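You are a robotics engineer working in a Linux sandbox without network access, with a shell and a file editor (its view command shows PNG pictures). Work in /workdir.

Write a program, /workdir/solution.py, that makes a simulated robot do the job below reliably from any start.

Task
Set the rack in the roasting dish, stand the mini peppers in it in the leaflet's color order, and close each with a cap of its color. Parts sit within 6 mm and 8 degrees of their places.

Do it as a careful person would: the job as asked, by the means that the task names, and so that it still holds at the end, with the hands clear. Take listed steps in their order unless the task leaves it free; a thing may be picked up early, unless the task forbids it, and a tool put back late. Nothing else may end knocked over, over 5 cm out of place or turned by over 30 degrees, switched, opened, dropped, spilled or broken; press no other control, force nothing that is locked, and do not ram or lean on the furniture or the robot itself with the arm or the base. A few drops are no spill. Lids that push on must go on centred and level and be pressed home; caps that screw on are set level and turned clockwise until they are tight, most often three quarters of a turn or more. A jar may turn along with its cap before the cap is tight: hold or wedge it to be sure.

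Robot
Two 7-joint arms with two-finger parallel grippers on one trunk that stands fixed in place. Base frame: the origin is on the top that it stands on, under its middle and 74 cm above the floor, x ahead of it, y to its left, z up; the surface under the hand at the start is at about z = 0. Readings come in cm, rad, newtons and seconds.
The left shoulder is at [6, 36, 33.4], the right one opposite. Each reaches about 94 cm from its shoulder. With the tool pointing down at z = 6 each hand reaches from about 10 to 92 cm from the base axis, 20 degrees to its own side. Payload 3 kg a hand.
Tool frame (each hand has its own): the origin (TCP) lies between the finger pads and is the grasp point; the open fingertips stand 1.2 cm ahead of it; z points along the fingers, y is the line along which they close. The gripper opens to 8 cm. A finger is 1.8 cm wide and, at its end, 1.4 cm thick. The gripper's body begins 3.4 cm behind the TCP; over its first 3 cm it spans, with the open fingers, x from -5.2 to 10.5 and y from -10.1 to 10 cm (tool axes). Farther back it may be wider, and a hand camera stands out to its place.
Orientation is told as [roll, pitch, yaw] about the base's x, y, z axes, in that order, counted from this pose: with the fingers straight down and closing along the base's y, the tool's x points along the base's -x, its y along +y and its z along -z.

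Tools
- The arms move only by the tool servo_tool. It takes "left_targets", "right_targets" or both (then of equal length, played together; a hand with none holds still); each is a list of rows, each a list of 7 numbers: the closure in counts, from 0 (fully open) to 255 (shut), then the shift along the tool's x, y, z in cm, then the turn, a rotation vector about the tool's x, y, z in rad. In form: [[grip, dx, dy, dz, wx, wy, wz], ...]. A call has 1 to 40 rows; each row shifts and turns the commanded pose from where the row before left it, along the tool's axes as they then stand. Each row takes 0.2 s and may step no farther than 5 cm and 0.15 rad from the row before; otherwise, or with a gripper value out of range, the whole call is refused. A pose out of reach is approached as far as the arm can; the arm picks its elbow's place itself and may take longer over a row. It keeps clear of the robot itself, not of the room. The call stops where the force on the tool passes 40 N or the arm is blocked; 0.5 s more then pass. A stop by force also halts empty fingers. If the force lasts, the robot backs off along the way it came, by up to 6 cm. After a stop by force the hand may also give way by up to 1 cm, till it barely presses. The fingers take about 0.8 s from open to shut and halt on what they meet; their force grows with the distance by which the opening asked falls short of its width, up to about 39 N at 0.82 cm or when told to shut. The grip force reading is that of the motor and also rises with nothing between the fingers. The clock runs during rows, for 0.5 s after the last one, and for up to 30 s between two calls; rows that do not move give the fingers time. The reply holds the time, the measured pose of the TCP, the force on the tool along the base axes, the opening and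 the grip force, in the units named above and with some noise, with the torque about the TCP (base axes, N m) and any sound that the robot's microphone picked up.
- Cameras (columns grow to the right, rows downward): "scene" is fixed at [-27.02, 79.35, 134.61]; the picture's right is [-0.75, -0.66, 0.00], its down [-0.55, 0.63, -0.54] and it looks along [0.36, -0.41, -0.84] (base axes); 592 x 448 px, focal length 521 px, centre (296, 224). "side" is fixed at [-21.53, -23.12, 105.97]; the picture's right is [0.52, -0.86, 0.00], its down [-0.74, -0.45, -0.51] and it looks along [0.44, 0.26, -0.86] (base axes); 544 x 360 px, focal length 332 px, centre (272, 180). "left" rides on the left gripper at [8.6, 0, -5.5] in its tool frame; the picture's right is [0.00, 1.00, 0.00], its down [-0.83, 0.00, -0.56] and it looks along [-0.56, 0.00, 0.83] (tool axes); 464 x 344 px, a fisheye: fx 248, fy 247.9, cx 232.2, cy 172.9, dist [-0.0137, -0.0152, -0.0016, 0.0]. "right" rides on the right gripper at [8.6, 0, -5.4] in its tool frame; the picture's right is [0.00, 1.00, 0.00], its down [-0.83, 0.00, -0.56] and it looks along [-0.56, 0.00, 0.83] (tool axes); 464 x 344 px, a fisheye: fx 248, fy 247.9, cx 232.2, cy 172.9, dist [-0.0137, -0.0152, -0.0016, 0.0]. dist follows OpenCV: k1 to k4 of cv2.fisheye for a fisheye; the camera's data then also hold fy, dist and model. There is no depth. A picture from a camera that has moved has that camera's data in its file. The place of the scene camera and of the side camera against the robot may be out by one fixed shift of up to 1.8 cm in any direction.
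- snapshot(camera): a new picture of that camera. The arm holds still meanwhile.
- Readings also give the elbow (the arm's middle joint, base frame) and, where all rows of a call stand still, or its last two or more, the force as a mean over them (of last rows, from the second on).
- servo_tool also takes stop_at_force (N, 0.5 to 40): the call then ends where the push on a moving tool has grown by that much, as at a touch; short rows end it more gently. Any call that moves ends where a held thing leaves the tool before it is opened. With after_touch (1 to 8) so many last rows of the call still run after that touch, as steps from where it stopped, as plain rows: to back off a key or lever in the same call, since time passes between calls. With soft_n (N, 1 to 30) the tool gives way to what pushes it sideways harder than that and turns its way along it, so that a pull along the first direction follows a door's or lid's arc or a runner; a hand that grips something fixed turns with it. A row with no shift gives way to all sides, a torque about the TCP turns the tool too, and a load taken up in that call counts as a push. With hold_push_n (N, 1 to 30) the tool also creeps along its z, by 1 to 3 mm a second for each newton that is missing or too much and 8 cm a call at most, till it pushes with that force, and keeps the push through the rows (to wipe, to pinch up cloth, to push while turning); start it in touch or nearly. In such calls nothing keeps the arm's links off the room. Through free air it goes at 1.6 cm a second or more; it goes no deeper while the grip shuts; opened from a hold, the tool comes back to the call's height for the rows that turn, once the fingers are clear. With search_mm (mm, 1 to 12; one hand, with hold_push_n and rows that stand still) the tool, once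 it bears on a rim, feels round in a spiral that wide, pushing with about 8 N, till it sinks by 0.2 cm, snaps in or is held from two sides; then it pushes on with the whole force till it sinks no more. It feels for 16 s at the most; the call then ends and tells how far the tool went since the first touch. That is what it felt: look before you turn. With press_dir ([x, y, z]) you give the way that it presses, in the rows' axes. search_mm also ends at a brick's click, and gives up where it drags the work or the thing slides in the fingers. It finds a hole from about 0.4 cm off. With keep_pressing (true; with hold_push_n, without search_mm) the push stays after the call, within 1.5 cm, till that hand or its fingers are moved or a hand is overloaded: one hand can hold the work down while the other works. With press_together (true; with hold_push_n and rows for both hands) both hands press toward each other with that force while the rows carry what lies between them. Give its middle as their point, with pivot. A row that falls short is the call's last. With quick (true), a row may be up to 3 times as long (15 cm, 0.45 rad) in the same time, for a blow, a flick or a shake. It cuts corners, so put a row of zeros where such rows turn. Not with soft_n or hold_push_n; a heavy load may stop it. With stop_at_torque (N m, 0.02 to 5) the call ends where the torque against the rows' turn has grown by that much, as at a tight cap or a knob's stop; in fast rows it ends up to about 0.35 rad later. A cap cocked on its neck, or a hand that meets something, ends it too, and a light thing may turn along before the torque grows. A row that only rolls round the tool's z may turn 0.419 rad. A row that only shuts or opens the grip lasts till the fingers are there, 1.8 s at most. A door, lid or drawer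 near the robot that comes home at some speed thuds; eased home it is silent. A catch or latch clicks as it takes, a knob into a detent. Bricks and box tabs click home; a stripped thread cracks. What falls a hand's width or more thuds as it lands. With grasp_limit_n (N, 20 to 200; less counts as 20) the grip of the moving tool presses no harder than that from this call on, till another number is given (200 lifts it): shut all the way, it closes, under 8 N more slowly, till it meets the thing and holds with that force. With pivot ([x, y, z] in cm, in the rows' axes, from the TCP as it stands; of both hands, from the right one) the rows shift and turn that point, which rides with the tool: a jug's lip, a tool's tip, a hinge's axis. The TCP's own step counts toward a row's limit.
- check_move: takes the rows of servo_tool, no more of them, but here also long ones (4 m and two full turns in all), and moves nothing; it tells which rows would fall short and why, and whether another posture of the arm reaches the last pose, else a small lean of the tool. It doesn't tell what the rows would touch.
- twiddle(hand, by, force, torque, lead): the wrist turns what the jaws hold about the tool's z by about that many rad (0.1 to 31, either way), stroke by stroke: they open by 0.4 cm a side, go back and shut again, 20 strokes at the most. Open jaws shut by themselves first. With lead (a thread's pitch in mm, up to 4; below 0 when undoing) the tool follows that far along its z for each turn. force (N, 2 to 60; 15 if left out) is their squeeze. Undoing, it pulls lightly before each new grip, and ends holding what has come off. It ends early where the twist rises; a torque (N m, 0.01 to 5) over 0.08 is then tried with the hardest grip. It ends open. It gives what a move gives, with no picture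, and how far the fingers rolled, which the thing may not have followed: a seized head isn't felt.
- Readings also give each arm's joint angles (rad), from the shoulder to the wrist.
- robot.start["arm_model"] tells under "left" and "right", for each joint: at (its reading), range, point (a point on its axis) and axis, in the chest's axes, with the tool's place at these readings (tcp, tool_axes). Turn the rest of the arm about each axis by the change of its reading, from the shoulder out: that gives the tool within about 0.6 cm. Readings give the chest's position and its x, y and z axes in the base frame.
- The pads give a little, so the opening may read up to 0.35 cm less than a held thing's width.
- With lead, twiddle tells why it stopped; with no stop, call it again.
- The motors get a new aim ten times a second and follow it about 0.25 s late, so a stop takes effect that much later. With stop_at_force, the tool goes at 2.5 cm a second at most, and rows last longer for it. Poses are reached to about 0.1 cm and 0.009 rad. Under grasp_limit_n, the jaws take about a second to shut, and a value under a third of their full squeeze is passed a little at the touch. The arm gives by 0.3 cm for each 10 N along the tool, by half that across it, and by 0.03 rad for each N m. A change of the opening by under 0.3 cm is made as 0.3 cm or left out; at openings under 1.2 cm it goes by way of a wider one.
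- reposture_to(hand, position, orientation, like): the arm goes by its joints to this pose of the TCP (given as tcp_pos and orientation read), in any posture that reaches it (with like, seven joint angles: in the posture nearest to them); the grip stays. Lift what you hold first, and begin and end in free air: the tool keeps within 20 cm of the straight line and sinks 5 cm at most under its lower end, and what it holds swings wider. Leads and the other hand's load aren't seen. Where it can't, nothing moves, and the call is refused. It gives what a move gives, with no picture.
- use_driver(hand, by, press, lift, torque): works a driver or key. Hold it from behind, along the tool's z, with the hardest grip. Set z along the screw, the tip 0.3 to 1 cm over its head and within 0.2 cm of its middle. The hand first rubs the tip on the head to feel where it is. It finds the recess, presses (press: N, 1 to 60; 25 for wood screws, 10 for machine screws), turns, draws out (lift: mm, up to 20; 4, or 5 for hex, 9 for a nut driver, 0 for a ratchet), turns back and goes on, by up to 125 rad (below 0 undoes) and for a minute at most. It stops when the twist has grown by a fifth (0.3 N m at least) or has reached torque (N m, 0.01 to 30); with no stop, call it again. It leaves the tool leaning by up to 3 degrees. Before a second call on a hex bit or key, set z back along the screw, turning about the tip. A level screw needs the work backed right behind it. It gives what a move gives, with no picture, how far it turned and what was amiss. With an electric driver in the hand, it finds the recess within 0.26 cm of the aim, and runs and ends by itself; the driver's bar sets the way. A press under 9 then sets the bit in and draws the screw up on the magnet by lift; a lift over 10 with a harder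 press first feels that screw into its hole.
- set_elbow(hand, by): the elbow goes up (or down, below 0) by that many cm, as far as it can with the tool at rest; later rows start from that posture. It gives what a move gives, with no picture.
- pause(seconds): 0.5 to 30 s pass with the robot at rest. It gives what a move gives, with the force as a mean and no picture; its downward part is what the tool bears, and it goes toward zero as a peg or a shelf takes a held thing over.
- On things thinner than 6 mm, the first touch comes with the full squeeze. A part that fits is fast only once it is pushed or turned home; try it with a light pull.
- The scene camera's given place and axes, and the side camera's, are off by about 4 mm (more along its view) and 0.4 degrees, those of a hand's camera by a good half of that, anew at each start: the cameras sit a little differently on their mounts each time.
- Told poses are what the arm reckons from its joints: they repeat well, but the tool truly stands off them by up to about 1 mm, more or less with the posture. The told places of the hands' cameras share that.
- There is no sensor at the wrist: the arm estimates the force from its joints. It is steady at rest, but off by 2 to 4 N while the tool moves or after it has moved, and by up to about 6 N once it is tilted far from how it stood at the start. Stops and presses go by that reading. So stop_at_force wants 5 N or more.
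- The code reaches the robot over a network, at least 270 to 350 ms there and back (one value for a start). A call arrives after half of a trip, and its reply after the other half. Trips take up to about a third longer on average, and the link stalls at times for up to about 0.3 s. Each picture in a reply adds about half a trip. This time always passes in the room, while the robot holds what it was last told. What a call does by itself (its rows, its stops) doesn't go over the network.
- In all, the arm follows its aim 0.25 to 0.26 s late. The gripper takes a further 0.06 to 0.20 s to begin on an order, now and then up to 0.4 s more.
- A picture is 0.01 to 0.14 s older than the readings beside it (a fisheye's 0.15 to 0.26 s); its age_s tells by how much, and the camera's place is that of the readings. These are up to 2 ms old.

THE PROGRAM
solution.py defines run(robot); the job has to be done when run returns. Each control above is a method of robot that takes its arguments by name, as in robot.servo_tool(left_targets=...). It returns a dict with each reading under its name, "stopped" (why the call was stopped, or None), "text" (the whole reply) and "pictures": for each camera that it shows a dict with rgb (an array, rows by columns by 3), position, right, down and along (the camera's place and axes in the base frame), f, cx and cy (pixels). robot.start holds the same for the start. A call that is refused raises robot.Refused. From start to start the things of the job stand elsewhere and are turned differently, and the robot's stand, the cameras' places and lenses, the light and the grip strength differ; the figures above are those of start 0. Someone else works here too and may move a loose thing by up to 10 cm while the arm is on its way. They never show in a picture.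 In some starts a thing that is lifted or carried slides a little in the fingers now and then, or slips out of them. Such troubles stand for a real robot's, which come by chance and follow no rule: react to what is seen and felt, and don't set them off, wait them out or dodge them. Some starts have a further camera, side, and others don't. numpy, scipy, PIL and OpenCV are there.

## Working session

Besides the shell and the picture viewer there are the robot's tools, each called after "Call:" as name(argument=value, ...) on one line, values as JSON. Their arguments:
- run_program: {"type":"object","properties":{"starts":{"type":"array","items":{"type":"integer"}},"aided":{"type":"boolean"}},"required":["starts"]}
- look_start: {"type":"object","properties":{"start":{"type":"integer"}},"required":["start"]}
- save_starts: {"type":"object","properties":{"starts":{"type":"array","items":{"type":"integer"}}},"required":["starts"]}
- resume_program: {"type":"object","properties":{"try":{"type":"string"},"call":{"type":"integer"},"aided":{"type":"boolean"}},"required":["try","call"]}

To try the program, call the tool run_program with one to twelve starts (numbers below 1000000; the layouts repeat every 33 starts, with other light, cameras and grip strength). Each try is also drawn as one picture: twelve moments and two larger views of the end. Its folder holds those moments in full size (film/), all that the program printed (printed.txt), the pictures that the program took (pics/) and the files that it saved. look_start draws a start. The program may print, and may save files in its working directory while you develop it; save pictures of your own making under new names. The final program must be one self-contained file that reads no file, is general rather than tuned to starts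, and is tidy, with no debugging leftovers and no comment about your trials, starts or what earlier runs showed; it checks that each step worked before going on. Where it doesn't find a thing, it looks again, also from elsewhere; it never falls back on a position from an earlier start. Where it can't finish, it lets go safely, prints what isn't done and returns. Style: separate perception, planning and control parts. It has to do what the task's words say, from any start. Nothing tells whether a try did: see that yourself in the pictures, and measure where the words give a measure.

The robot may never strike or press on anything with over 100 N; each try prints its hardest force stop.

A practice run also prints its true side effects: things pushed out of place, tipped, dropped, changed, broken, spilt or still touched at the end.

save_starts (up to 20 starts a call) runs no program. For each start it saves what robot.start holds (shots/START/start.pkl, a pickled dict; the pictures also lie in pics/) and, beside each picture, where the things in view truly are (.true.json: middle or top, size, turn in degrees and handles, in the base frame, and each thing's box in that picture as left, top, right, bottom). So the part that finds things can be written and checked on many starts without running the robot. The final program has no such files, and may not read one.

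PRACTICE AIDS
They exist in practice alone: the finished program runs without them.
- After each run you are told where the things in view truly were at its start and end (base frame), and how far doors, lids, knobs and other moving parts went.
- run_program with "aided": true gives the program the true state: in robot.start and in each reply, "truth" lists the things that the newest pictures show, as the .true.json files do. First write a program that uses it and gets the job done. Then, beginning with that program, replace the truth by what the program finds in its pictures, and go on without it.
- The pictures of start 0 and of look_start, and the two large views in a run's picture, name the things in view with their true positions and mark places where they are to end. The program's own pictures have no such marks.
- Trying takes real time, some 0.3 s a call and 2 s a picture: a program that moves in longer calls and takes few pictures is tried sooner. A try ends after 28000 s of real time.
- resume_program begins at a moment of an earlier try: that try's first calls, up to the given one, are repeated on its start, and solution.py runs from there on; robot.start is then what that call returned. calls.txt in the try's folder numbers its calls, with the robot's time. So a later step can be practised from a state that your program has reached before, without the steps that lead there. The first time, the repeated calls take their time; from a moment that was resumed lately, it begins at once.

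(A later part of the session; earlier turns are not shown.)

```bash
cd /workdir && cat src/80_job*
```

```text
# ----------------------------------------------------------------------------------------------
# The job
# ----------------------------------------------------------------------------------------------

OVERVIEWS = ((36, -28), (38, 18), (38, 62))
SEARCH_SPOTS = ((22, -8), (24, -40), (52, -38), (50, -10), (20, 20), (24, 60), (54, 56), (46, 76), (40, 36))
TOUCH, STRIDE, PATIENCE = 8.0, 1.3, 12
SQUEEZE = {RACK: 40, PEPPER: 20, CAP: 20}


@dataclass
class Load:
    """A part in a hand, with its pose in the tool's frame."""
    pick: Stop
    part: Part
    in_tool: np.ndarray
    width: float

    @property
    def hand(self):
        return self.pick.hand


class Job:
    """Looks, plans and moves in turn, always going on from what the pictures last showed."""

    def __init__(self, robot):
        self.control, self.world = Control(robot), World()
        self.arms = self.control.arms
        self.mounts = {hand: np.eye(4) for hand in HANDS}
        self.shunned = {hand: [] for hand in HANDS}     # postures from which something failed
        self.rests, self.recent, self.load = {}, [], None
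        self.last_spot, self.unfound = None, 0          # of the part in work; parts that a search missed
        self.rng = np.random.default_rng(0)

    # Moving about ------------------------------------------------------------------------------

    def holds(self, hand):
        return self.load is not None and self.load.hand == hand

    def holds_rack(self):
        return self.load is not None and self.load.part.shape is RACK

    def carried(self):
        return replace(self.load.part, pose=self.control.tool(self.load.hand) @ self.load.in_tool)

    def space(self, hand):
        solids = world_solids(self.world)
        if self.load and not self.holds(hand):
            solids += part_solids(self.carried())
        return Space(self.arms, hand, self.control.postures(), solids)

    def spheres(self, hand):
        spheres = hand_balls(self.control.gap(hand))
        if self.holds(hand):
            return np.vstack([spheres, placed(self.load.in_tool, part_balls(self.load.part.shape))])
        return spheres

    def planner(self):
        return Planner(self.arms, self.control.postures(), self.rests, self.shunned)

    def go(self, hand, goal):
        """Take the arm to a posture along a free path."""
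        barred = []
        level = 0.35 if self.holds(hand) and self.holds_rack() else None
        for _ in range(5):
            space = self.space(hand)
            if travel(space.q, goal) < 0.05:
                return
            path = space.route(goal, self.spheres(hand), self.rng, barred, level)
            if path is None:
                break
            for q in path:
                if not self.stride_to(hand, q):
                    barred.append((self.control.postures()[hand], q))
                    break
            if space.arm.akin(self.control.postures()[hand], goal):
                return
        self.shunned[hand].append(goal)
        raise NoWay(f"the {hand} arm found no free way")

    def stride_to(self, hand, goal):
        """Go straight to a posture, in strides too short for the robot to pick a way of its own."""
        start = self.control.postures()[hand]
        for q in np.linspace(start, goal, 2 + int(np.abs(goal - start).max() / STRIDE))[1:]:
            before = self.control.postures()[hand]
            if not self.control.repose(hand, q):
                return False
            self.check_move(hand, before)
            if not self.arms[hand].akin(self.control.postures()[hand], q):
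                return False
        return True

    def make_room_for(self, hand):
        other = other_hand(hand)
        if other in self.rests and not self.holds(other):
            self.go(other, self.rests[other])

    def slide(self, hand, goal):
        before = self.control.postures()[hand]
        self.control.slide(hand, goal)
        self.check_move(hand, before)

    def lift(self, hand):
        self.slide(hand, raised(self.control.tool(hand), HOVER))

    def check_move(self, hand, before):
        """After a bump, go back to where the move began and keep away from there."""
        bumped, arm = self.control.bumped(), self.arms[hand]
        if bumped:
            arm.bumps.append(arm.link_balls(self.control.postures()[hand])[0])
            self.control.repose(hand, before)
        self.check_load()
        if bumped:
            raise NoWay(f"the {hand} arm met something")

    def check_load(self):
        if self.load is None:
            return
        if not self.control.lost_hold() and self.control.gap(self.load.hand) > 0.5 * self.load.width:
            return
        hand, part = self.load.hand, self.carried()
        self.load, self.recent, self.last_spot = None, [], part.centre[:2]
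        self.control.open(hand)
        if part.shape is RACK:
            self.world.rack = flat_pose(*part.centre[:2], yaw_of(part.pose))
            self.world.doubts |= {"dish", "rack"}
        raise StepFailed(f"the {part} slipped out of the fingers")

    # Looking -----------------------------------------------------------------------------------

    def picture(self, hand):
        """A picture from where the hand is; it also shows how the hand holds its load."""
        control, load = self.control, self.load
        screens = screen_solids(self.arms, hand, control.postures())
        if self.world.leaflet is not None:
            screens += leaflet_solids(self.world.leaflet)
        view = View(control.picture(hand), hand, control.tool(hand), control.gap(hand), self.mounts[hand], screens)
        if self.holds(hand):
            seen = find_in_hand(self.world, view, self.carried())
            load.part = seen
            if seen.score > 0.5:
                load.in_tool = np.linalg.inv(view.tool) @ seen.pose
        if load:
            mark_carried(view, self.carried())
        return view

    def take_in(self, view, dish_confirmed=True):
        update_parts(self.world, view, self.recent, dish_confirmed)
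        self.recent = self.recent[-3:] + [view]

    def look(self, hand):
        self.study(self.picture(hand))

    def study(self, view):
        """Update the world by a new picture, and clear up any doubt that it raises."""
        dish_confirmed = update_furnishings(self.world, view)
        if not self.world.doubts:
            self.take_in(view, dish_confirmed)
        self.clear_up()

    def clear_up(self):
        """Find the dish and the rack anew, from above, if they may have been moved."""
        world = self.world
        if world.doubts and self.holds_rack():
            self.go(self.load.hand, self.load.pick.hover)
        for name in sorted(world.doubts):
            find_again = find_dish_again if name == "dish" else find_rack_again
            for heading, distance in ((0.0, 34), (0.7, 34), (-0.7, 42), (0.0, 34)):
                hand = self.aim(getattr(world, name)[:3, 3], distance, slant=0.2, heading=heading)
                view = hand and self.picture(hand)
                if view and find_again(world, view):
                    self.take_in(view)
                    break
                self.recent = []
            world.doubts.remove(name)

    def lookers(self, point):
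        """The hands that could look at a point, the handiest first."""
        if self.load:
            return [other_hand(self.load.hand) if self.holds_rack() else self.load.hand]
        return sorted(HANDS, key=lambda hand: abs(np.linalg.norm(self.arms[hand].shoulder[:2] - point[:2]) - 30))

    def aim(self, target, distance, hands=None, **options):
        """Bring a hand's camera to bear on a point. Gives that hand, or None."""
        target = np.array(target, float)
        for hand in hands or self.lookers(target):
            self.make_room_for(hand)
            for q in self.space(hand).lookouts(target, distance, self.spheres(hand), **options):
                with suppress(NoWay):
                    self.go(hand, q)
                    return hand
        return None

    def look_at(self, target, distance, **options):
        hand = self.aim(target, distance, **options)
        if hand:
            self.look(hand)

    # Getting to know the table -----------------------------------------------------------------

    def survey(self):
        views = self.find_furnishings()
        self.rests = {hand: self.space(hand).rest(self.world.corner) for hand in HANDS}
        self.read_leaflet()
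        for hand in self.lookers(self.world.rack[:3, 3])[::-1]:
            views += self.calibrate(hand)
        for view in views:
            view.frame = view.told @ self.mounts[view.hand]
            view.screens += leaflet_solids(self.world.leaflet)
            self.take_in(view)
        for _, board in self.world.boards:
            for heading in (-0.7, 0.7):
                self.look_at(board[:3, 3], 32, slant=0.35, heading=heading)

    def find_furnishings(self):
        world, views = self.world, []
        for count, spot in enumerate(OVERVIEWS + SEARCH_SPOTS, 1):
            hand = self.aim((*spot, 0), 42, ["left" if spot[1] > 0 else "right"], slant=0.2, heading=0.0)
            views += [self.picture(hand)] if hand else []
            if count >= len(OVERVIEWS):
                find_furnishings(world, views)
                found = all(T is not None for T in (world.rack, world.dish, world.leaflet))
                if found and (len(world.boards) == len(BOARD_HALVES) or count > 6):
                    return views
        raise StepFailed("the dish, the rack or the leaflet is not to be seen")

    def calibrate(self, hand):
        """Find how the hand's camera sits, from pictures of the dish with the hand turned."""
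        for _ in range(3):
            views = [self.picture(hand) for heading in (-1.4, 0.0, 1.4)
                     if self.aim(self.world.dish[:3, 3], 30, [hand], slant=0.1, heading=heading)]
            if len(views) < 2:
                break
            find_dish_again(self.world, views[1])
            mount, (dish,) = calibrate(views, [(DISH_EDGES, best_lengthwise(views, self.world.dish))])
            if min(support(DISH_EDGES, [view], dish) for view in views) > GOOD_SUPPORT:
                self.mounts[hand], self.world.dish = mount, dish
                return views
        return []

    def read_leaflet(self):
        for across, distance in ((-12, 24), (-12, 18), (0, 32), (10, 24)):
            hand = self.aim(apply(self.world.leaflet, [on_sheet(across, 7.0)])[0], distance, HANDS[::-1],
                            slant=0.6, heading=yaw_of(self.world.leaflet))
            self.world.order = hand and read_order(self.picture(hand), self.world.leaflet)
            if self.world.order:
                return
        raise StepFailed("the leaflet's colour order can't be read")

    def search(self, shape):
        """Look round the table, first where the last part was, until every open hole has its part."""
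        heading = self.rng.uniform(-0.8, 0.8)
        spots = sorted((self.world.dish[:2, 3], *OVERVIEWS, *SEARCH_SPOTS),
                       key=lambda spot: np.linalg.norm(spot - self.last_spot))
        for spot in (self.last_spot, *spots):
            self.look_at((*spot, 0), 34, slant=0.15, heading=heading)
            for part in list(self.world.parts):
                if not part.proven and np.linalg.norm(part.centre[:2] - spot) < 25.0 and self.world.missing(shape):
                    self.make_sure_of(part)
            self.unfound = self.world.missing(shape)
            if not self.unfound:
                return

    def is_fresh(self, part):
        return part in self.world.parts and any(view in part.views for view in self.recent[-3:])

    def make_sure_of(self, part):
        """Look at a part from close by and from another side, unless it has just been seen well."""
        if part in self.world.parts and not (self.is_fresh(part) and len(part.views) > 1 and part.score > GOOD_MATCH):
            self.look_at(part.centre, 22, slant=0.45, away_from=part.views[-1].eye if part.views else None)

    # Carrying ----------------------------------------------------------------------------------

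    def is_above(self, stop):
        return self.arms[stop.hand].akin(self.control.postures()[stop.hand], stop.hover, HOVER_PLAY)

    def hover_over(self, stop):
        self.make_room_for(stop.hand)
        self.go(stop.hand, stop.hover)
        if not self.load:
            self.control.open(stop.hand, stop.gap)
        self.look(stop.hand)

    def line_up(self, transfer, goals):
        """Go over the part and look, until the hand is above the grip that is planned for what it saw."""
        part = transfer.part
        for attempt in range(4):
            self.hover_over(transfer.pick)
            if part.shape is RACK:
                part = self.world.rack_part()
            elif attempt == 0:
                self.make_sure_of(part)
            if part.shape is not RACK and not self.is_fresh(part):
                raise StepFailed(f"the {part} is not where it was")
            transfer = self.planner().transfer(self.world, part, goals(part), [transfer.pick.hand])
            if transfer is None:
                raise StepFailed(f"the {part} can't be taken as it lies")
            if self.is_above(transfer.pick):
                return transfer
        raise StepFailed(f"no steady way to take the {part} was found")

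    def take(self, transfer):
        pick, part, control = transfer.pick, transfer.part, self.control
        hand = pick.hand
        control.open(hand, pick.gap)
        self.slide(hand, raised(pick.tool, HOVER - 3))
        if control.lower(hand, pick.tool, TOUCH) > 0.35:
            self.back_off(transfer, f"a finger touched something on its way to the {part}")
        gap = control.close(hand, SQUEEZE[part.shape])
        in_tool = pick.skew @ np.linalg.inv(control.tool(hand)) @ part.pose
        endwise = in_tool[1, 2]     # if so, one pad sinks into the pepper's mouth
        if not -0.7 - 0.7 * abs(endwise) < gap - transfer.width < 0.5:
            self.back_off(transfer, f"the fingers closed to {gap:.1f} cm on the {part}")
        sunk = (transfer.width - gap) * endwise
        in_tool[1, 3] += sunk / 2 - apply(in_tool, [part.shape.middle * UP])[0, 1]
        self.load, self.recent = Load(pick, part, in_tool, gap + 2 * abs(sunk)), []
        self.world = self.world.without(part)
        self.lift(hand)

    def back_off(self, transfer, reason):
        pick = transfer.pick
        self.control.open(pick.hand, pick.gap)
        self.lift(pick.hand)
        self.shunned[pick.hand].append(pick.hover)
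        self.recent = []
        if transfer.part.shape is RACK:
            self.world.doubts.add("rack")
        self.look(pick.hand)
        raise StepFailed(reason)

    def plan_place(self, goals):
        load = self.load
        return self.planner().place(self.world, load.hand, load.part, np.linalg.inv(load.in_tool), load.width, goals)

    def put(self, goals):
        """Carry the load over one of its goals(part), look, set it down and let go."""
        hand, control, looked = self.load.hand, self.control, False
        for _ in range(8):
            place = self.plan_place(goals(self.load.part))
            if place is None:
                break
            if not (looked and self.is_above(place)):
                with suppress(NoWay):
                    self.hover_over(place)
                    if self.holds_rack():
                        self.look_at(self.world.dish[:3, 3], 34, slant=0.8)
                    looked = True
                continue
            end = raised(place.tool, 0.3 if on_a_pepper(self.load.part.shape, place.part_pose) else -0.05)
            self.slide(hand, raised(end, HOVER - 2))
            short = control.lower(hand, end, TOUCH)
            self.check_load()
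            if short < 0.4:
                return self.release(place.gap)
            self.slide(hand, raised(place.tool, HOVER))
            self.shunned[hand].append(place.hover)
            if self.holds_rack():
                self.world.doubts.add("dish")
            looked = False
        raise StepFailed(f"the {self.load.part} could not be set down there")

    def release(self, gap):
        """Let go, draw up and see that the part has stayed behind."""
        load, part = self.load, replace(self.carried(), views=[], score=GOOD_MATCH, proven=True)
        self.control.open(load.hand, gap)
        self.load, self.recent, self.last_spot = None, [], part.centre[:2]
        if part.shape is RACK:
            level = DISH_FLOOR * within(self.world.dish, (2.0, 2.0), part.centre)
            self.world.rack = flat_pose(*part.pose[:2, 3], yaw_of(part.pose), level)
        else:
            pepper = self.world.pepper_under(part)
            part.pose = atop(pepper) if pepper else part.pose
            self.world.parts.append(part)
        self.lift(load.hand)
        view = self.picture(load.hand)
        if clings(self.world, view, replace(part, pose=view.tool @ load.in_tool)):
            self.control.close(load.hand, SQUEEZE[part.shape])
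            self.load, self.world = load, self.world.without(part)
            raise StepFailed(f"the {part} clung to a finger")
        self.study(view)

    def put_aside(self):
        """Set the load down on a free spot, or else back where it came from."""
        part = self.carried()
        for upright in () if part.shape is RACK else (True, False):
            for goals in set_down_poses(self.world, part, self.arms, part.centre, upright):
                if self.plan_place(goals):
                    return self.put(lambda _: goals)
        hand, pick = self.load.hand, self.load.pick
        self.make_room_for(hand)
        self.go(hand, pick.hover)
        self.control.lower(hand, pick.tool, TOUCH)
        return self.release(pick.gap)

    # The steps ---------------------------------------------------------------------------------

    def carry_out(self, move):
        def goals(part):
            poses = move.goals(self.world, part)
            if poses is None:
                raise StepFailed(f"the {part} need not go there after all")
            return poses

        self.last_spot = move.transfer.part.centre[:2]
        self.take(self.line_up(move.transfer, goals))
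        if self.holds_rack():
            self.look(self.load.hand)
        self.put(goals)

    def step(self):
        self.clear_up()
        shape = self.world.next_shape()
        if self.load:
            return self.put_aside()
        if shape is not RACK and (self.world.missing(shape) > self.unfound or not self.world.loose(shape)):
            self.search(shape)
        move = self.planner().next_move(self.world)
        if move is None:
            for part in self.world.loose(shape):
                self.make_sure_of(part)
            raise StepFailed(f"no {shape.name} can be brought to its place")
        return self.carry_out(move)

    def inspect(self):
        for heading in (-0.6, 0.6):
            self.look_at(self.world.dish[:3, 3] + 4 * UP, 27, slant=0.3, heading=heading)

    def work(self):
        self.survey()
        fewest, idle, told = len(self.world.undone()), 0, None
        while self.world.undone() and idle < PATIENCE:
            try:
                self.step()
                if not self.world.undone():
                    self.inspect()
            except StepFailed as reason:
                if str(reason) != told:
                    told = str(reason)
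                    print(f"Trying again: {told}.")
            left = len(self.world.undone())
            fewest, idle = (left, 0) if left < fewest else (fewest, idle + 1)

    def stand_back(self):
        """Put down what is still held, and draw both arms clear."""
        for _ in range(3):
            with suppress(StepFailed):
                if self.load:
                    self.put_aside()
                for hand in self.rests:
                    self.go(hand, self.rests[hand])
                return


def run(robot):
    job = Job(robot)
    try:
        job.work()
    except StepFailed as reason:
        print(f"Giving up: {reason}.")
    job.stand_back()
    undone = job.world.undone()
    print(f"Not in place: {', '.join(undone)}." if undone else "The job is done.")
```

```bash
cd /workdir && cat src/10_model.py && cat src/30_parts.py
```

```text
# ----------------------------------------------------------------------------------------------
# The things of the job
# ----------------------------------------------------------------------------------------------

COLOURS = ("red", "orange", "yellow", "green")

DISH_HALF, DISH_RIM, DISH_FLOOR, DISH_WALL = (17.25, 9.5), 3.4, 0.4, 0.3
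RACK_HALF, RACK_TOP = (16.65, 8.9), 2.4
KNOB_RADIUS, KNOB_TOP = 0.87, 5.0
HOLES, HOLE_RADIUS = grid((4.3, -4.3), (12.0, 4.0, -4.0, -12.0))[:, ::-1], 2.55
BOARD_HALVES, BOARD_TOP = ((16.4, 8.95), (15.85, 8.0)), 1.0
SHEET_WIDTH, SHEET_HEIGHT, SHEET_LEAN, SHEET_FOOT = 42.0, 29.7, np.radians(25), 20.0
PLAN_SCALE = (0.304, 0.318)     # of the leaflet's drawing of the rack from above


@dataclass(frozen=True, eq=False)
class Shape:
    """A kind of part. Its origin is the middle of its bottom, and its z points to its top."""
    name: str
    middle: float           # height of its middle
    profile: tuple = ()     # (height, radius) of the coloured skin, which has four lobes
    rests: tuple = (0.0,)   # tilts at which it lies still


RACK = Shape("rack", RACK_TOP)
PEPPER = Shape("pepper", 2.9, ((0.0, 1.25), (0.35, 1.74), (1.1, 2.07), (2.4, 2.36), (4.2, 2.55), (5.6, 2.5)),
               rests=(0.0, np.radians(85), np.pi))
CAP = Shape("cap", 1.2, ((0.7, 2.39), (1.2, 2.37), (1.67, 2.11), (2.03, 1.42)),
            rests=(0.0, np.radians(27), np.radians(130)))
PLUG, CALYX, STEM = ((0.0, 1.35), (0.7, 1.65)), ((1.9, 1.0),), ((2.2, 0.5), (3.9, 0.8))
PEPPER_HEIGHT, LOBES = 5.6, 0.028
MOUTH = ((PEPPER_HEIGHT, 1.94),)


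@dataclass(eq=False)
class Part:
    shape: Shape
    colour: str
    pose: np.ndarray
    views: list = field(default_factory=list)   # the latest pictures that show it at this pose
    score: float = 0.0                          # how well it matched them, up to 1
    proven: bool = False                        # seen well from two places, or held
    tint: float = 0.0                           # the evidence that it is orange rather than red

    @property
    def centre(self):
        return self.pose[:3, 3] + self.shape.middle * self.pose[:3, 2]

    @property
    def oddness(self):
        """From 0 at a tilt at which the part lies still to 1 at one at which it needs a prop."""
        return np.clip(np.abs(np.array(self.shape.rests) - tilt_of(self.pose)).min() / 0.3 - 0.5, 0, 1)

    @property
    def credit(self):
        return self.score - 0.15 * self.oddness

    def become(self, other):
        vars(self).update(vars(other))

    def add_tint(self, tint):
        self.tint += tint
        if self.colour in ("red", "orange"):
            self.colour = "orange" if self.tint > 0 else "red"

    def __str__(self):
        return f"{self.colour} {self.shape.name}"


def atop(pepper):
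    """The pose of a cap that closes an upright pepper."""
    mouth = apply(pepper.pose, [(0, 0, PEPPER_HEIGHT)])[0]
    return flat_pose(*mouth[:2], yaw_of(pepper.pose), DISH_FLOOR + PEPPER_HEIGHT - PLUG[1][0])


@dataclass
class World:
    """What is known of the table. Dish, rack and boards have their x along their long side."""
    corner: np.ndarray = field(default_factory=lambda: np.array([66.0, -51.0]))
    leaflet: np.ndarray = None
    order: list = None                              # the colour of each hole
    dish: np.ndarray = None
    rack: np.ndarray = None                         # None while it is carried
    boards: list = field(default_factory=list)      # (half sizes, pose)
    parts: list = field(default_factory=list)       # the peppers and caps that are not being carried
    doubts: set = field(default_factory=set)        # "dish" or "rack", if it may have been moved

    def without(self, part):
        return replace(self, rack=None if part.shape is RACK else self.rack,
                       parts=[other for other in self.parts if other is not part])

    def rack_part(self):
        return Part(RACK, "steel", self.rack)

    def rack_seated(self):
        if self.rack is None:
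            return False
        miss = to_local(self.dish, self.rack[:3, 3]) - DISH_FLOOR * UP
        return np.all(np.abs(miss) < (0.9, 0.9, 0.3)) and tilt_of(self.rack) < 0.02

    def in_dish(self, part):
        return within(self.dish, DISH_HALF, part.centre)

    def in_a_hole(self, part):
        """Whether the part is a pepper that stands on the dish's floor in one of the rack's holes."""
        return (part.shape is PEPPER and self.rack_seated() and tilt_of(part.pose) < 0.25
                and part.pose[2, 3] < DISH_FLOOR + 1.0
                and np.linalg.norm(to_local(self.rack, part.centre)[:2] - HOLES, axis=1).min() < 1.2)

    def is_capped(self, part):
        return part.shape is PEPPER and any(
            cap.shape is CAP and np.linalg.norm(to_local(part.pose, cap.centre) - (PEPPER_HEIGHT + 0.5) * UP) < 2.0
            for cap in self.parts)

    def pepper_under(self, part):
        """If the part is a cap that sits on a pepper in a hole, be it cocked: that pepper."""
        if part.shape is CAP and tilt_of(part.pose) < 0.6:
            for pepper in filter(self.in_a_hole, self.parts):
                if np.linalg.norm(to_local(atop(pepper), part.centre) - CAP.middle * UP) < 1.5:
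                    return pepper
        return None

    def seat(self, shape, hole):
        """Where the pepper of a hole belongs, or its cap."""
        if shape is PEPPER:
            return flat_pose(*apply(self.rack, [(*HOLES[hole], 0)])[0, :2], yaw_of(self.rack), DISH_FLOOR)
        return atop(self.seated(PEPPER, hole))

    def aim(self, shape, hole):
        """A seat, shifted within its play so that the offsets of rack, pepper and cap don't add up."""
        seat = self.seat(shape, hole)
        shifts = apply(self.dish, np.c_[HOLES, np.zeros(len(HOLES))]) - seat[:3, 3] * (1, 1, 0)
        shift = 0.5 * min(shifts, key=np.linalg.norm)
        return pose(shift * min(1.0, 0.15 / (np.linalg.norm(shift) + 1e-9))) @ seat

    def seated(self, shape, hole):
        """The part that sits as it should at a hole, or None."""
        if not self.rack_seated() or (shape is CAP and not self.seated(PEPPER, hole)):
            return None
        seat = self.seat(shape, hole)
        for part in self.parts:
            miss = part.centre - apply(seat, [(0, 0, shape.middle)])[0]
            if (part.shape is shape and part.colour == self.order[hole] and np.linalg.norm(miss[:2]) < 0.9
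                    and abs(miss[2]) < 0.5 and tilt_of(part.pose) < np.radians(8)):
                return part
        return None

    def open_holes(self, shape):
        return [hole for hole in range(len(HOLES)) if not self.seated(shape, hole)]

    def loose(self, shape):
        """The parts of a shape that have yet to be placed: of each colour the likeliest two in all."""
        placed = [self.seated(shape, hole) for hole in range(len(HOLES))]
        loose = []
        for colour in COLOURS:
            alike = [part for part in self.parts if part.shape is shape and part.colour == colour]
            alike.sort(key=lambda part: (part not in placed, not part.proven, -part.score))
            loose += [part for part in alike[:self.order.count(colour)] if part not in placed]
        return loose

    def missing(self, shape):
        return len(self.open_holes(shape)) - sum(part.proven for part in self.loose(shape))

    def next_shape(self):
        if not self.rack_seated():
            return RACK
        return PEPPER if self.open_holes(PEPPER) else CAP

    def undone(self):
        if self.order is None:
            return ["the rack", "all peppers", "all caps"]
        return ["the rack"] * (not self.rack_seated()) + [
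            f"{self.order[hole]} {shape.name} {hole + 1}" for shape in (PEPPER, CAP) for hole in self.open_holes(shape)]

# ----------------------------------------------------------------------------------------------
# Perception: peppers and caps
# ----------------------------------------------------------------------------------------------

AT_REST = springs((3.0, 3.0, 0.25), (0.12, 0.12, 0.6))
IN_A_HOLE = springs((3.0, 3.0, 0.02), (0.005, 0.005, 0.6))
ON_A_PEPPER = springs((0.3, 0.3, 0.2), (0.06, 0.06, 0.6))
NO_MATCH, FAIR_MATCH, GOOD_MATCH = 0.3, 0.68, 0.8
SIGHT_RANGE, CLOSE_RANGE, VIEWS_KEPT = 55.0, 38.0, 3
CROSS = cv2.getStructuringElement(cv2.MORPH_CROSS, (3, 3))


@lru_cache
def mesh(profile, lobes=0.0):
    ring = circle(40) * (1 + lobes * np.cos(np.arange(40) * 4 * 2 * np.pi / 40))[:, None]
    return np.vstack([ring * radius + (0, 0, height) for height, radius in profile])


def body_points(part):
    extra = [mesh(PLUG), mesh(STEM)] if part.shape is CAP else []
    return apply(part.pose, np.vstack([mesh(part.shape.profile, LOBES)] + extra))


def pieces(world, part, eye):
    """What is seen of a part, as convex pieces from back to front: (points, colour label)."""
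    label, eye = LABELS[part.colour], to_local(part.pose, eye)
    skin = apply(part.pose, mesh(part.shape.profile, LOBES))
    if part.shape is CAP:
        plug, calyx, stem = (apply(part.pose, mesh(profile)) for profile in (PLUG, CALYX, STEM))
        if eye[2] < PLUG[1][0]:
            return [(stem, UNSURE), (skin, label), (plug, DULL)]
        return [(skin, label), (calyx, GREEN if label == GREEN else DULL), (stem, UNSURE)]
    if world.rack is not None and within(world.rack, RACK_HALF, part.centre):
        skin[:, 2] = np.maximum(skin[:, 2], world.rack[2, 3] + RACK_TOP)
    if unit(eye - (0, 0, PEPPER_HEIGHT))[2] < 0.25:
        return [(skin, label)]
    return [(skin, label), (apply(part.pose, mesh(MOUTH, LOBES)), HOLLOW)]


def contour(view, points, count):
    """Evenly spaced points on the outline of a convex piece, and the ways out of it."""
    pixels = view.project(points)
    hull = cv2.convexHull(pixels.astype(np.float32), returnPoints=False)[:, 0]
    hull = np.r_[hull, hull[0]]
    run = np.r_[0, np.cumsum(np.linalg.norm(np.diff(pixels[hull], axis=0), axis=1))]
    spots = np.stack([np.interp((np.arange(count) + 0.5) * run[-1] / count, run, column)
                      for column in points[hull].T], -1)
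    along = np.diff(points[hull], axis=0)[np.searchsorted(run, (np.arange(count) + 0.5) * run[-1] / count) - 1]
    normals = unit(np.cross(along, spots - view.eye))
    return spots, normals * np.sign(dot(normals, spots - points.mean(0)))[:, None]


class Backdrop:
    """One picture as the setting of one part: the other parts behind it, and all that hides it."""

    def __init__(self, world, view, part, others):
        self.world, self.view = world, view
        self.behind, self.hidden = np.full(view.blind.shape, DULL, np.uint8), view.blind | view.carried
        sight, distance = unit(part.centre - view.eye), np.linalg.norm(part.centre - view.eye)
        for other in sorted(others, key=lambda other: -np.linalg.norm(other.centre - view.eye)):
            offset = other.centre - view.eye
            if dot(unit(offset), sight) < np.cos(min(12 / np.linalg.norm(offset), 1.0)):
                continue
            for points, label in pieces(world, other, view.eye):
                if np.linalg.norm(offset) < distance:
                    view.fill(self.hidden, points, 1)
                else:
                    view.fill(self.behind, points, label)

    def visible_share(self, part):
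        offset = part.centre - self.view.eye
        if np.linalg.norm(offset) > SIGHT_RANGE or self.view.screened(part.centre):
            return 0.0
        return 1 - lookup(self.hidden, self.view.project(body_points(part)), outside=1).mean()

    def labels(self, drawn):
        image = self.behind.copy()
        for points, label in drawn:
            self.view.fill(image, points, label)
        return image

    def edges(self, part, reach):
        drawn = pieces(self.world, part, self.view.eye)
        image = self.labels(drawn)
        outlines = [contour(self.view, points, int(8 * np.ptp(points, axis=0).max()))
                    for points, label in drawn if label != UNSURE]
        points, normals = (np.vstack(column) for column in zip(*outlines))
        pixels = self.view.project(points)
        across = 2.0 * unit(self.view.project(points + 0.1 * normals) - pixels)
        inside, outside = lookup(image, pixels - across), lookup(image, pixels + across)
        keep = (inside != outside) & (np.maximum(inside, outside) != UNSURE)
        keep &= lookup(self.hidden, pixels - across, 1) + lookup(self.hidden, pixels + across, 1) == 0
        if keep.sum() < 6:
            return None
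        points, normals, inside, outside = points[keep], normals[keep], inside[keep], outside[keep]
        on_top = to_local(part.pose, points)[:, 2] > PEPPER_HEIGHT - 0.1
        on_rim = on_top & (drawn[-1][1] == HOLLOW) & (inside != HOLLOW)

        def contrast(spots):
            fall = np.zeros((UNSURE,) + spots.shape[:2])
            for label in {*inside, *outside} - {DULL, HOLLOW}:
                fall[label] = falls(self.view.colours[label], spots) / 3
            signal = fall[inside, np.arange(len(spots))] - fall[outside, np.arange(len(spots))]
            darkening = falls(self.view.maps["bright"], spots) / 2
            signal[on_rim] = np.maximum(signal, darkening)[on_rim]
            if reach < 0.7:
                signal[inside == HOLLOW] = -darkening[inside == HOLLOW]
            return signal

        return find_edges(self.view, points, normals, reach, contrast)

    def match(self, part):
        """The overlap of the part's skin with its colour in the picture, from 0 to 1."""
        label, drawn = LABELS[part.colour], pieces(self.world, part, self.view.eye)
        own, near, rim = (np.zeros_like(self.hidden) for _ in range(3))
        for points, _ in drawn:
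            self.view.fill(own, points, 1)
            self.view.fill(near, points + 0.4 * (points - points.mean(0)), 1)
        if drawn[-1][1] == HOLLOW:
            self.view.fill(rim, apply(part.pose, mesh(PEPPER.profile[-1:], LOBES)), 1)
        image = self.labels(drawn)
        crisp = cv2.morphologyEx(image, cv2.MORPH_GRADIENT, CROSS) == 0
        spots = np.nonzero(near & ~self.hidden & (own | (self.behind == DULL)) & (image != UNSURE) & crisp)
        skin, hollow, on_rim = image[spots] == label, image[spots] == HOLLOW, (rim[spots] > 0) & (image[spots] == label)
        colour, bright = self.view.colours[label][spots], self.view.maps["bright"][spots]
        seen, stray = ramp(colour, 0.15, 0.6), ramp(colour, 0.4, 0.9) * (1 - 0.5 * own[spots])
        doubt = ramp(seen[skin].sum() / (skin.sum() + 1), 0.05, 0.25)
        if hollow.sum() > 10 and on_rim.sum() > 10:
            shade = np.median(bright[hollow])
            seen[on_rim] = np.maximum(seen, 0.85 * ramp(bright - shade, 0.3, 0.6))[on_rim]
            stray[hollow] *= ramp(bright[hollow] - np.median(bright[on_rim]), -0.45, -0.15)
            doubt *= 0.6 + 0.4 * ramp(np.median(bright[on_rim]) - shade, 0.0, 0.25)
        stem = self.view.colours[GREEN][(image == UNSURE) & (own > self.hidden)]
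        if len(stem) > 20:
            doubt *= 0.6 + 0.4 * ramp(stem.mean(), 0.0, 0.08)
        return doubt * seen[skin].sum() / (skin.sum() + stray[~skin].sum() + 1)

    def tint(self, part):
        """Above 0 for an orange skin and below for a red one, told by its least glaring pixels."""
        skin = np.zeros_like(self.hidden)
        for points, label in pieces(self.world, part, self.view.eye):
            self.view.fill(skin, points, label == WARM)
        u, v = self.view.chroma[:, skin > self.hidden]
        if len(u) < 50:
            return 0.0
        pure = u + v >= np.percentile(u + v, 70)
        return np.clip(np.mean(v[pure] - 0.6 * (u[pure] - 0.6)) - 0.08, -0.1, 0.1) * min(len(u), 1500)


def rest_levels(world, part, spot):
    """The heights at which the part's lowest point may rest near that spot."""
    ring = spot + 1.5 * circle(8)
    levels = np.zeros(len(ring))
    for half, board in world.boards:
        levels[within(board, half, ring)] = BOARD_TOP
    if world.dish is not None:
        levels[within(world.dish, DISH_HALF, ring)] = DISH_FLOOR
    levels = set(levels)
    if world.rack is not None and within(world.rack, RACK_HALF, spot):
        levels.add(world.rack[2, 3] + RACK_TOP)
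    for other in world.parts:
        if part.shape is CAP and other.shape is PEPPER and np.linalg.norm(other.centre[:2] - spot[:2]) < 2.6:
            levels.add(other.pose[2, 3] + PEPPER_HEIGHT - PLUG[1][0])
    return np.array(sorted(levels))


def settled(world, part, T):
    """The pose, drawn toward a height and a tilt at which the part rests if it is near them."""
    def attraction(misses, width):
        miss = misses[np.argmin(np.abs(misses))]
        return miss / (1 + (miss / width) ** 4)

    lowest = min(body_points(replace(part, pose=T))[::2], key=itemgetter(2))
    drop = attraction(rest_levels(world, part, lowest) - lowest[2], 0.9)
    tip = attraction(np.array(part.shape.rests) - tilt_of(T), 0.15)
    return nudged(T, np.r_[0, 0, drop, tip * unit(np.cross(UP, T[:3, 2]))])


def cocked_if_off(pepper, T):
    """The pose of a cap on a pepper. Off its seat, its plug rides on the rim and tips it back."""
    miss = apply(T, [CAP.middle * UP])[0] - apply(atop(pepper), [CAP.middle * UP])[0]
    if np.linalg.norm(miss * (1, 1, 2)) < 0.42:
        return T
    miss[2], axis = 0.1, unit(UP - 0.28 * unit(miss * (1, 1, 0)))
    return axis_pose(atop(pepper)[:3, 3] + miss + CAP.middle * (UP - axis), axis)


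def fit_part(part, backdrops, reaches, anchor=None, stiffness=AT_REST):
    """The part moved onto its edges in the pictures, and scored by the last of them."""
    def gather(T, reach):
        found = [backdrop.edges(replace(part, pose=T), reach) for backdrop in backdrops]
        return [edges for edges in found if edges is not None]

    def standing(T):
        return flat_pose(*T[:2, 3], yaw_of(T), DISH_FLOOR)

    def closing(T):
        return pose(atop(pepper)[:3, 3], turn(UP, yaw_of(T)))

    world = backdrops[0].world
    pepper = None if anchor else world.pepper_under(part)
    if pepper:
        anchor, stiffness = closing, ON_A_PEPPER
    elif anchor is None and world.in_a_hole(part):
        anchor, stiffness = standing, IN_A_HOLE
    T = fit_pose(part.pose, gather, anchor or partial(settled, world, part), stiffness, reaches)
    fitted = replace(part, pose=cocked_if_off(pepper, T) if pepper else T,
                     views=[backdrop.view for backdrop in backdrops])
    fitted.score = backdrops[-1].match(fitted)
    return fitted


def corroborate(world, part, others, earlier):
    """Sharpen a part found in one picture by the earlier ones that agree. Also gives its merit."""
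    chosen = [Backdrop(world, part.views[-1], part, others)]
    single = part.score
    for view in sorted(earlier, key=lambda view: np.linalg.norm(view.eye - part.centre)):
        backdrop = Backdrop(world, view, part, others)
        if (len(chosen) == VIEWS_KEPT or any(np.linalg.norm(view.eye - b.view.eye) < 3.0 for b in chosen)
                or backdrop.visible_share(part) < 0.6 or backdrop.match(part) < NO_MATCH):
            continue
        joint = fit_part(part, [backdrop] + chosen, (0.8, 0.5, 0.4, 0.3))
        if joint.score > single - 0.05 and backdrop.match(joint) > FAIR_MATCH:
            part, chosen = joint, [backdrop] + chosen
            part.proven |= min(joint.score, backdrop.match(joint)) > GOOD_MATCH
    return part, sum(backdrop.match(part) - 0.5 for backdrop in chosen)


def guesses(world, view, pixel, colour):
    """Every way in which a pepper or a cap could rest with its middle at that pixel, and its odds."""
    ways = [(PEPPER, 0, 1, 0.0), (PEPPER, 1, 8, -0.01), (PEPPER, 2, 1, -0.06), (CAP, 0, 1, 0.0), (CAP, 2, 5, -0.06)]
    for shape, rest, count, odds in ways:
        for heading in circle(count):
            tilt = shape.rests[rest]
            part = Part(shape, colour, axis_pose((0, 0, 0), np.sin(tilt) * heading + np.cos(tilt) * UP))
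            above = part.centre[2] - body_points(part)[:, 2].min()
            levels = {level for z in (above, above + 5) for level in rest_levels(world, part, view.meet(pixel, z))}
            for level in levels:
                shift = view.meet(pixel, level + above) - part.centre
                yield replace(part, pose=pose(shift) @ part.pose), odds


def identify(world, view, pixel, colour, others, earlier):
    """The part that best explains a patch of colour, or None."""
    tried = [(part, odds) for part, odds in guesses(world, view, pixel, colour)]
    backdrop = Backdrop(world, view, tried[0][0], others)
    if backdrop.visible_share(tried[0][0]) < 0.5:
        return None
    tried = [(fit_part(part, [backdrop], (1.2, 0.8, 0.5)), odds) for part, odds in tried]
    finalists = []
    for part, odds in sorted(tried, key=lambda entry: -entry[0].credit - entry[1])[:4]:
        part = fit_part(part, [backdrop], (0.5, 0.4, 0.3))
        if part.score > FAIR_MATCH - 0.1:
            part, merit = corroborate(world, part, others, earlier)
            finalists.append((part, merit + odds + part.credit - part.score))
    part = max(finalists, key=itemgetter(1), default=(None,))[0]
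    if part is None or part.score < FAIR_MATCH:
        return None
    part.add_tint(backdrop.tint(part))
    return part


def mark(view, mask, world, parts):
    """Paint the parts, a little enlarged, into a mask of the picture."""
    for part in parts:
        for points, _ in pieces(world, part, view.eye) if view.faces(part.centre) else ():
            view.fill(mask, points + 0.12 * (points - points.mean(0)), 1)
    return mask


def patches(world, view, parts):
    """The middles and colours of the patches that none of the parts explains, the biggest first."""
    taken, found = mark(view, view.blind | view.carried, world, parts), []
    for colour, strength in zip(("red", "yellow", "green"), view.colours):
        mask = ((strength > 0.5) & (taken == 0)).astype(np.uint8)
        filled = np.zeros_like(mask)
        for outline in cv2.findContours(cv2.morphologyEx(mask, cv2.MORPH_CLOSE, np.ones((3, 3))),
                                        cv2.RETR_EXTERNAL, cv2.CHAIN_APPROX_SIMPLE)[0]:
            hull = cv2.convexHull(outline)
            span = np.linalg.norm(view.meet(outline[0, 0], 3.0) - view.eye) / view.focal[0]
            cv2.drawContours(filled, [hull if cv2.contourArea(hull) * span ** 2 < 36 else outline], -1, 1, cv2.FILLED)
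        depth = cv2.GaussianBlur(cv2.distanceTransform(np.pad(filled, 1), cv2.DIST_L2, 5)[1:-1, 1:-1], (0, 0), 2)
        while depth.max() > 4:
            row, column = np.unravel_index(np.argmax(depth), depth.shape)
            radius, pixel = float(depth[row, column]), np.array([column, row], float)
            spot = view.meet(pixel, 3.0)
            size = radius * np.linalg.norm(spot - view.eye) / view.focal[0]
            disc = cv2.circle(np.zeros_like(mask), (int(column), int(row)), int(1.6 * radius), 1, cv2.FILLED) > 0
            depth[disc] = 0
            if size > 1.1 and np.sum(disc & (mask > 0)) > 0.7 * radius ** 2 and spot[0] < world.corner[0] + 3:
                found.append((size, pixel, colour))
    return [entry[1:] for entry in sorted(found, key=lambda entry: -entry[0])]


def review(world, view, part, earlier):
    """Hold a known part against a new picture, and sharpen its pose. Gives whether it is still there."""
    others = world.without(part).parts
    backdrop = Backdrop(world, view, part, others)
    distance = np.linalg.norm(view.eye - part.centre)
    if (backdrop.visible_share(part) < 0.7 or world.is_capped(part)
            or (world.pepper_under(part) and distance > CLOSE_RANGE)):
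        return True
    seen_closer = any(1.5 * np.linalg.norm(old.eye - part.centre) < distance for old in part.views[-1:])
    fresh = fit_part(part, [backdrop], (0.8, 0.5, 0.4, 0.3))
    if fresh.score < NO_MATCH:
        return False
    matches = fresh.score >= max(FAIR_MATCH, min(part.score, 0.85) - 0.12)
    rival = None
    if (not matches or fresh.oddness > 0.5) and not (seen_closer or world.in_a_hole(part) or world.pepper_under(part)):
        rival = identify(world, view, view.project(fresh.centre), part.colour, others, [*earlier, *part.views])
    if rival and rival.credit > fresh.credit + 0.1 and rival.score > GOOD_MATCH:
        part.become(rival)
    elif matches:
        if not (seen_closer and len(part.views) > 1):
            part.become(corroborate(world, fresh, others, part.views)[0])
        part.add_tint(backdrop.tint(fresh))
    else:
        part.score += (0.2 if seen_closer else 0.5) * (fresh.score - part.score)
    return part.score > FAIR_MATCH - 0.08


def cap_on(world, view, pepper):
    """The cap that the picture shows in place of a pepper's open mouth, or None."""
    caps = [Part(CAP, colour, atop(pepper), tint=pepper.tint) for colour in COLOURS
            if colour == pepper.colour or LABELS[colour] != LABELS[pepper.colour] and colour != "orange"]
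    backdrop = Backdrop(world, view, caps[0], world.parts)
    if np.linalg.norm(pepper.centre - view.eye) > CLOSE_RANGE or backdrop.visible_share(caps[0]) < 0.9:
        return None
    cap = fit_part(max(caps, key=backdrop.match), [backdrop], (0.8, 0.5, 0.4, 0.3))
    return cap if cap.score > 0.9 else None


def update_parts(world, view, earlier, dish_confirmed=True):
    """Bring the known parts in line with a new picture: confirm, move, drop and add them."""
    for pepper in [part for part in world.parts if world.in_a_hole(part) and not world.is_capped(part)]:
        cap = cap_on(world, view, pepper)
        world.parts += [cap] if cap else []
    for part in sorted(world.parts, key=lambda part: np.linalg.norm(part.centre - view.eye)):
        if review(world, view, part, earlier):
            continue
        if world.in_dish(part) and not dish_confirmed:
            world.doubts.add("dish")
            return
        world.parts.remove(part)
        earlier = [*earlier, *part.views]
    for pixel, colour in patches(world, view, world.parts):
        part = identify(world, view, pixel, colour, world.parts, earlier)
        rivals = [other for other in world.parts if part and overlap(part, other)]
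        if part and all(part.score > rival.score and not world.is_capped(rival) for rival in rivals):
            world.parts = [other for other in world.parts if other not in rivals] + [part]


def overlap(part, other):
    return np.linalg.norm(part.centre - other.centre) < (3.8 if part.shape is other.shape is PEPPER else 2.3)
```

```bash
cd /workdir && cat src/00_head.py && cat src/70_control.py && cat dev/ed.py && cat dev/build.py
```

```text
"""Dish of stuffed peppers: rack into the dish, peppers into the rack, caps onto the peppers.

The file has four parts: perception (hand-camera pictures to poses), planning (postures, grasps
and collision-free paths), control (moves and grips that are checked) and the job itself.
Lengths are in cm and angles in rad, in the base frame unless a comment says otherwise.
"""
from contextlib import suppress
from dataclasses import dataclass, field, replace
from functools import lru_cache, partial
from operator import itemgetter

import cv2
import numpy as np
from scipy.linalg import block_diag
from scipy.ndimage import gaussian_filter1d, map_coordinates
from scipy.sparse.csgraph import dijkstra
from scipy.spatial.transform import Rotation

HANDS = ("left", "right")
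UP = np.array([0.0, 0.0, 1.0])
TOOL_DOWN = np.diag([-1.0, 1.0, -1.0])


class StepFailed(Exception):
    """A step did not work out; the job looks again and goes on from what it sees."""


class NoWay(StepFailed):
    """An arm can't get to a posture."""


def other_hand(hand):
    return HANDS[1 - HANDS.index(hand)]


# ----------------------------------------------------------------------------------------------
# Geometry
# ----------------------------------------------------------------------------------------------

def unit(v):
    return v / (np.linalg.norm(v, axis=-1, keepdims=True) + 1e-12)


def dot(a, b):
    return np.sum(a * b, axis=-1)


def turn(axis, angle):
    """Rotation matrices about one unit axis, for any array of angles."""
    x, y, z = axis
    cross = np.array([[0.0, -z, y], [z, 0.0, -x], [-y, x, 0.0]])
    angle = np.asarray(angle, float)[..., None, None]
    return np.eye(3) + np.sin(angle) * cross + (1 - np.cos(angle)) * (cross @ cross)


def pose(position=(0, 0, 0), rotation=np.eye(3)):
    """Homogeneous transforms from positions and rotation matrices (broadcast together)."""
    position, rotation = np.asarray(position, float), np.asarray(rotation, float)
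    out = np.zeros(np.broadcast_shapes(position.shape[:-1], rotation.shape[:-2]) + (4, 4))
    out[..., :3, :3], out[..., :3, 3], out[..., 3, 3] = rotation, position, 1.0
    return out


def flat_pose(x, y, yaw, z=0.0):
    return pose(np.stack(np.broadcast_arrays(x, y, z), -1), turn(UP, yaw))


def axis_pose(position, axis):
    """A pose with its z along the axis and, unless that is upright, its y level."""
    axis = unit(np.asarray(axis, float))
    heading = turn(UP, np.arctan2(axis[1], axis[0]))
    return pose(position, heading @ turn((0, 1, 0), np.arccos(np.clip(axis[2], -1, 1))))


def nudged(T, change):
    """The pose shifted by change[:3] and turned about its own origin by change[3:]."""
    change = np.asarray(change, float)
    return pose(T[:3, 3] + change[..., :3], Rotation.from_rotvec(change[..., 3:]).as_matrix() @ T[:3, :3])


def raised(T, height):
    out = np.array(T)
    out[..., 2, 3] += height
    return out


def apply(T, points):
    return np.asarray(points, float) @ np.swapaxes(T[..., :3, :3], -1, -2) + T[..., None, :3, 3]


def to_local(T, points):
    return (np.asarray(points, float) - T[:3, 3]) @ T[:3, :3]


def within(T, half, points):
    return np.all(np.abs(to_local(T, points)[..., :2]) < half, -1)


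def yaw_of(T):
    return np.arctan2(T[1, 0], T[0, 0])


def tilt_of(T):
    return np.arccos(np.clip(T[2, 2], -1, 1))


def angle_about(axis, start, end):
    """The turn about the axis that takes one direction closest to another."""
    return np.arctan2(dot(np.cross(start, end), axis), dot(start, end) - dot(start, axis) * dot(end, axis))


def grid(*axes):
    return np.stack(np.meshgrid(*axes, indexing="ij"), -1).reshape(-1, len(axes)).astype(float)


def circle(count):
    angles = np.arange(count) * 2 * np.pi / count
    return np.stack([np.cos(angles), np.sin(angles), np.zeros(count)], -1)


# ----------------------------------------------------------------------------------------------
# Control
# ----------------------------------------------------------------------------------------------

FULL_GAP, SHUT = 8.0, 255


class Control:
    """Moves the arms and the fingers, and checks that they went where they were sent."""

    def __init__(self, robot):
        self.robot = robot
        self.arms = {hand: Arm(robot.start, hand) for hand in HANDS}
        self.state = robot.start
        self.closure = dict.fromkeys(HANDS, 0)

    def tool(self, hand):
        rotation = Rotation.from_euler("xyz", self.state[f"{hand}_orientation"]).as_matrix() @ TOOL_DOWN
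        return pose(self.state[f"{hand}_tcp_pos"], rotation)

    def postures(self):
        return {hand: np.array(self.state[f"{hand}_joint angles"], float) for hand in HANDS}

    def gap(self, hand):
        return self.state[f"{hand}_finger_gap"]

    def stopped_by(self, *reasons):
        return any(reason in (self.state.get("stopped") or "") for reason in reasons)

    def lost_hold(self):
        return self.stopped_by("left the tool")

    def bumped(self):
        return self.stopped_by("passed its limit", "was blocked")

    def picture(self, hand):
        return self.robot.snapshot(camera=hand)["pictures"][hand]

    def servo(self, hand, rows, **options):
        self.state = self.robot.servo_tool(**{f"{hand}_targets": [[float(v) for v in row] for row in rows]}, **options)

    def rows_to(self, hand, goal, step):
        now = self.tool(hand)
        shift = goal[:3, 3] - now[:3, 3]
        spin = Rotation.from_matrix(now[:3, :3].T @ goal[:3, :3]).as_rotvec()
        count = int(np.clip(np.ceil(max(np.linalg.norm(shift) / step, np.linalg.norm(spin) / 0.1)), 1, 38))
        frames = now[:3, :3] @ Rotation.from_rotvec(np.outer(np.arange(count) / count, spin)).as_matrix()
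        return [[self.closure[hand], *(shift / count) @ frame, *spin / count] for frame in frames]

    def slide(self, hand, goal):
        """Move the tool in a straight line through free air."""
        self.servo(hand, self.rows_to(hand, goal, 1.5))

    def lower(self, hand, goal, touch):
        """Move the tool down to the goal, stopping at a touch. Gives how far above it it ended."""
        self.servo(hand, self.rows_to(hand, goal, 0.4), stop_at_force=touch)
        return self.tool(hand)[2, 3] - goal[2, 3]

    def repose(self, hand, q):
        """Go to the posture by the joints. Returns False if the robot refuses that."""
        goal = self.arms[hand].forward(q)[0]
        orientation = Rotation.from_matrix(goal[:3, :3] @ TOOL_DOWN).as_euler("xyz")
        try:
            self.state = self.robot.reposture_to(hand=hand, position=goal[:3, 3].tolist(),
                                                 orientation=orientation.tolist(), like=q.tolist())
        except self.robot.Refused:
            return False
        return True

    def open(self, hand, gap=FULL_GAP):
        closure = round(SHUT * (1 - gap / FULL_GAP))
        if closure != self.closure[hand]:
            self.closure[hand] = closure
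            self.servo(hand, [[closure, 0, 0, 0, 0, 0, 0]])

    def close(self, hand, force):
        self.closure[hand] = SHUT
        self.servo(hand, [[SHUT, 0, 0, 0, 0, 0, 0]], grasp_limit_n=force)
        return self.gap(hand)


def sub(f,a,b,n=1):
    f='/workdir/'+f;s=open(f).read(); assert s.count(a)>=1,(f,a); open(f,'w').write(s.replace(a,b) if n==0 else s.replace(a,b,n))
def between(f,a,b,new):
    """replace from the start of a up to (not including) b"""
    f='/workdir/'+f;s=open(f).read();i=s.index(a);j=s.index(b,i) if b else len(s);open(f,'w').write(s[:i]+new+s[j:])
import sys,glob
s=''.join(open(f).read() for f in sorted(glob.glob('/workdir/src/*.py'))).rstrip('\n')+'\n'
open('/workdir/dev/sol.py','w').write(s)
if len(sys.argv)>1:
    for f in sys.argv[1:]:
        if f!='final': s+='\n\n'+open(f'/workdir/dev/{f}.py').read()
    open('/workdir/solution.py','w').write(s)
```

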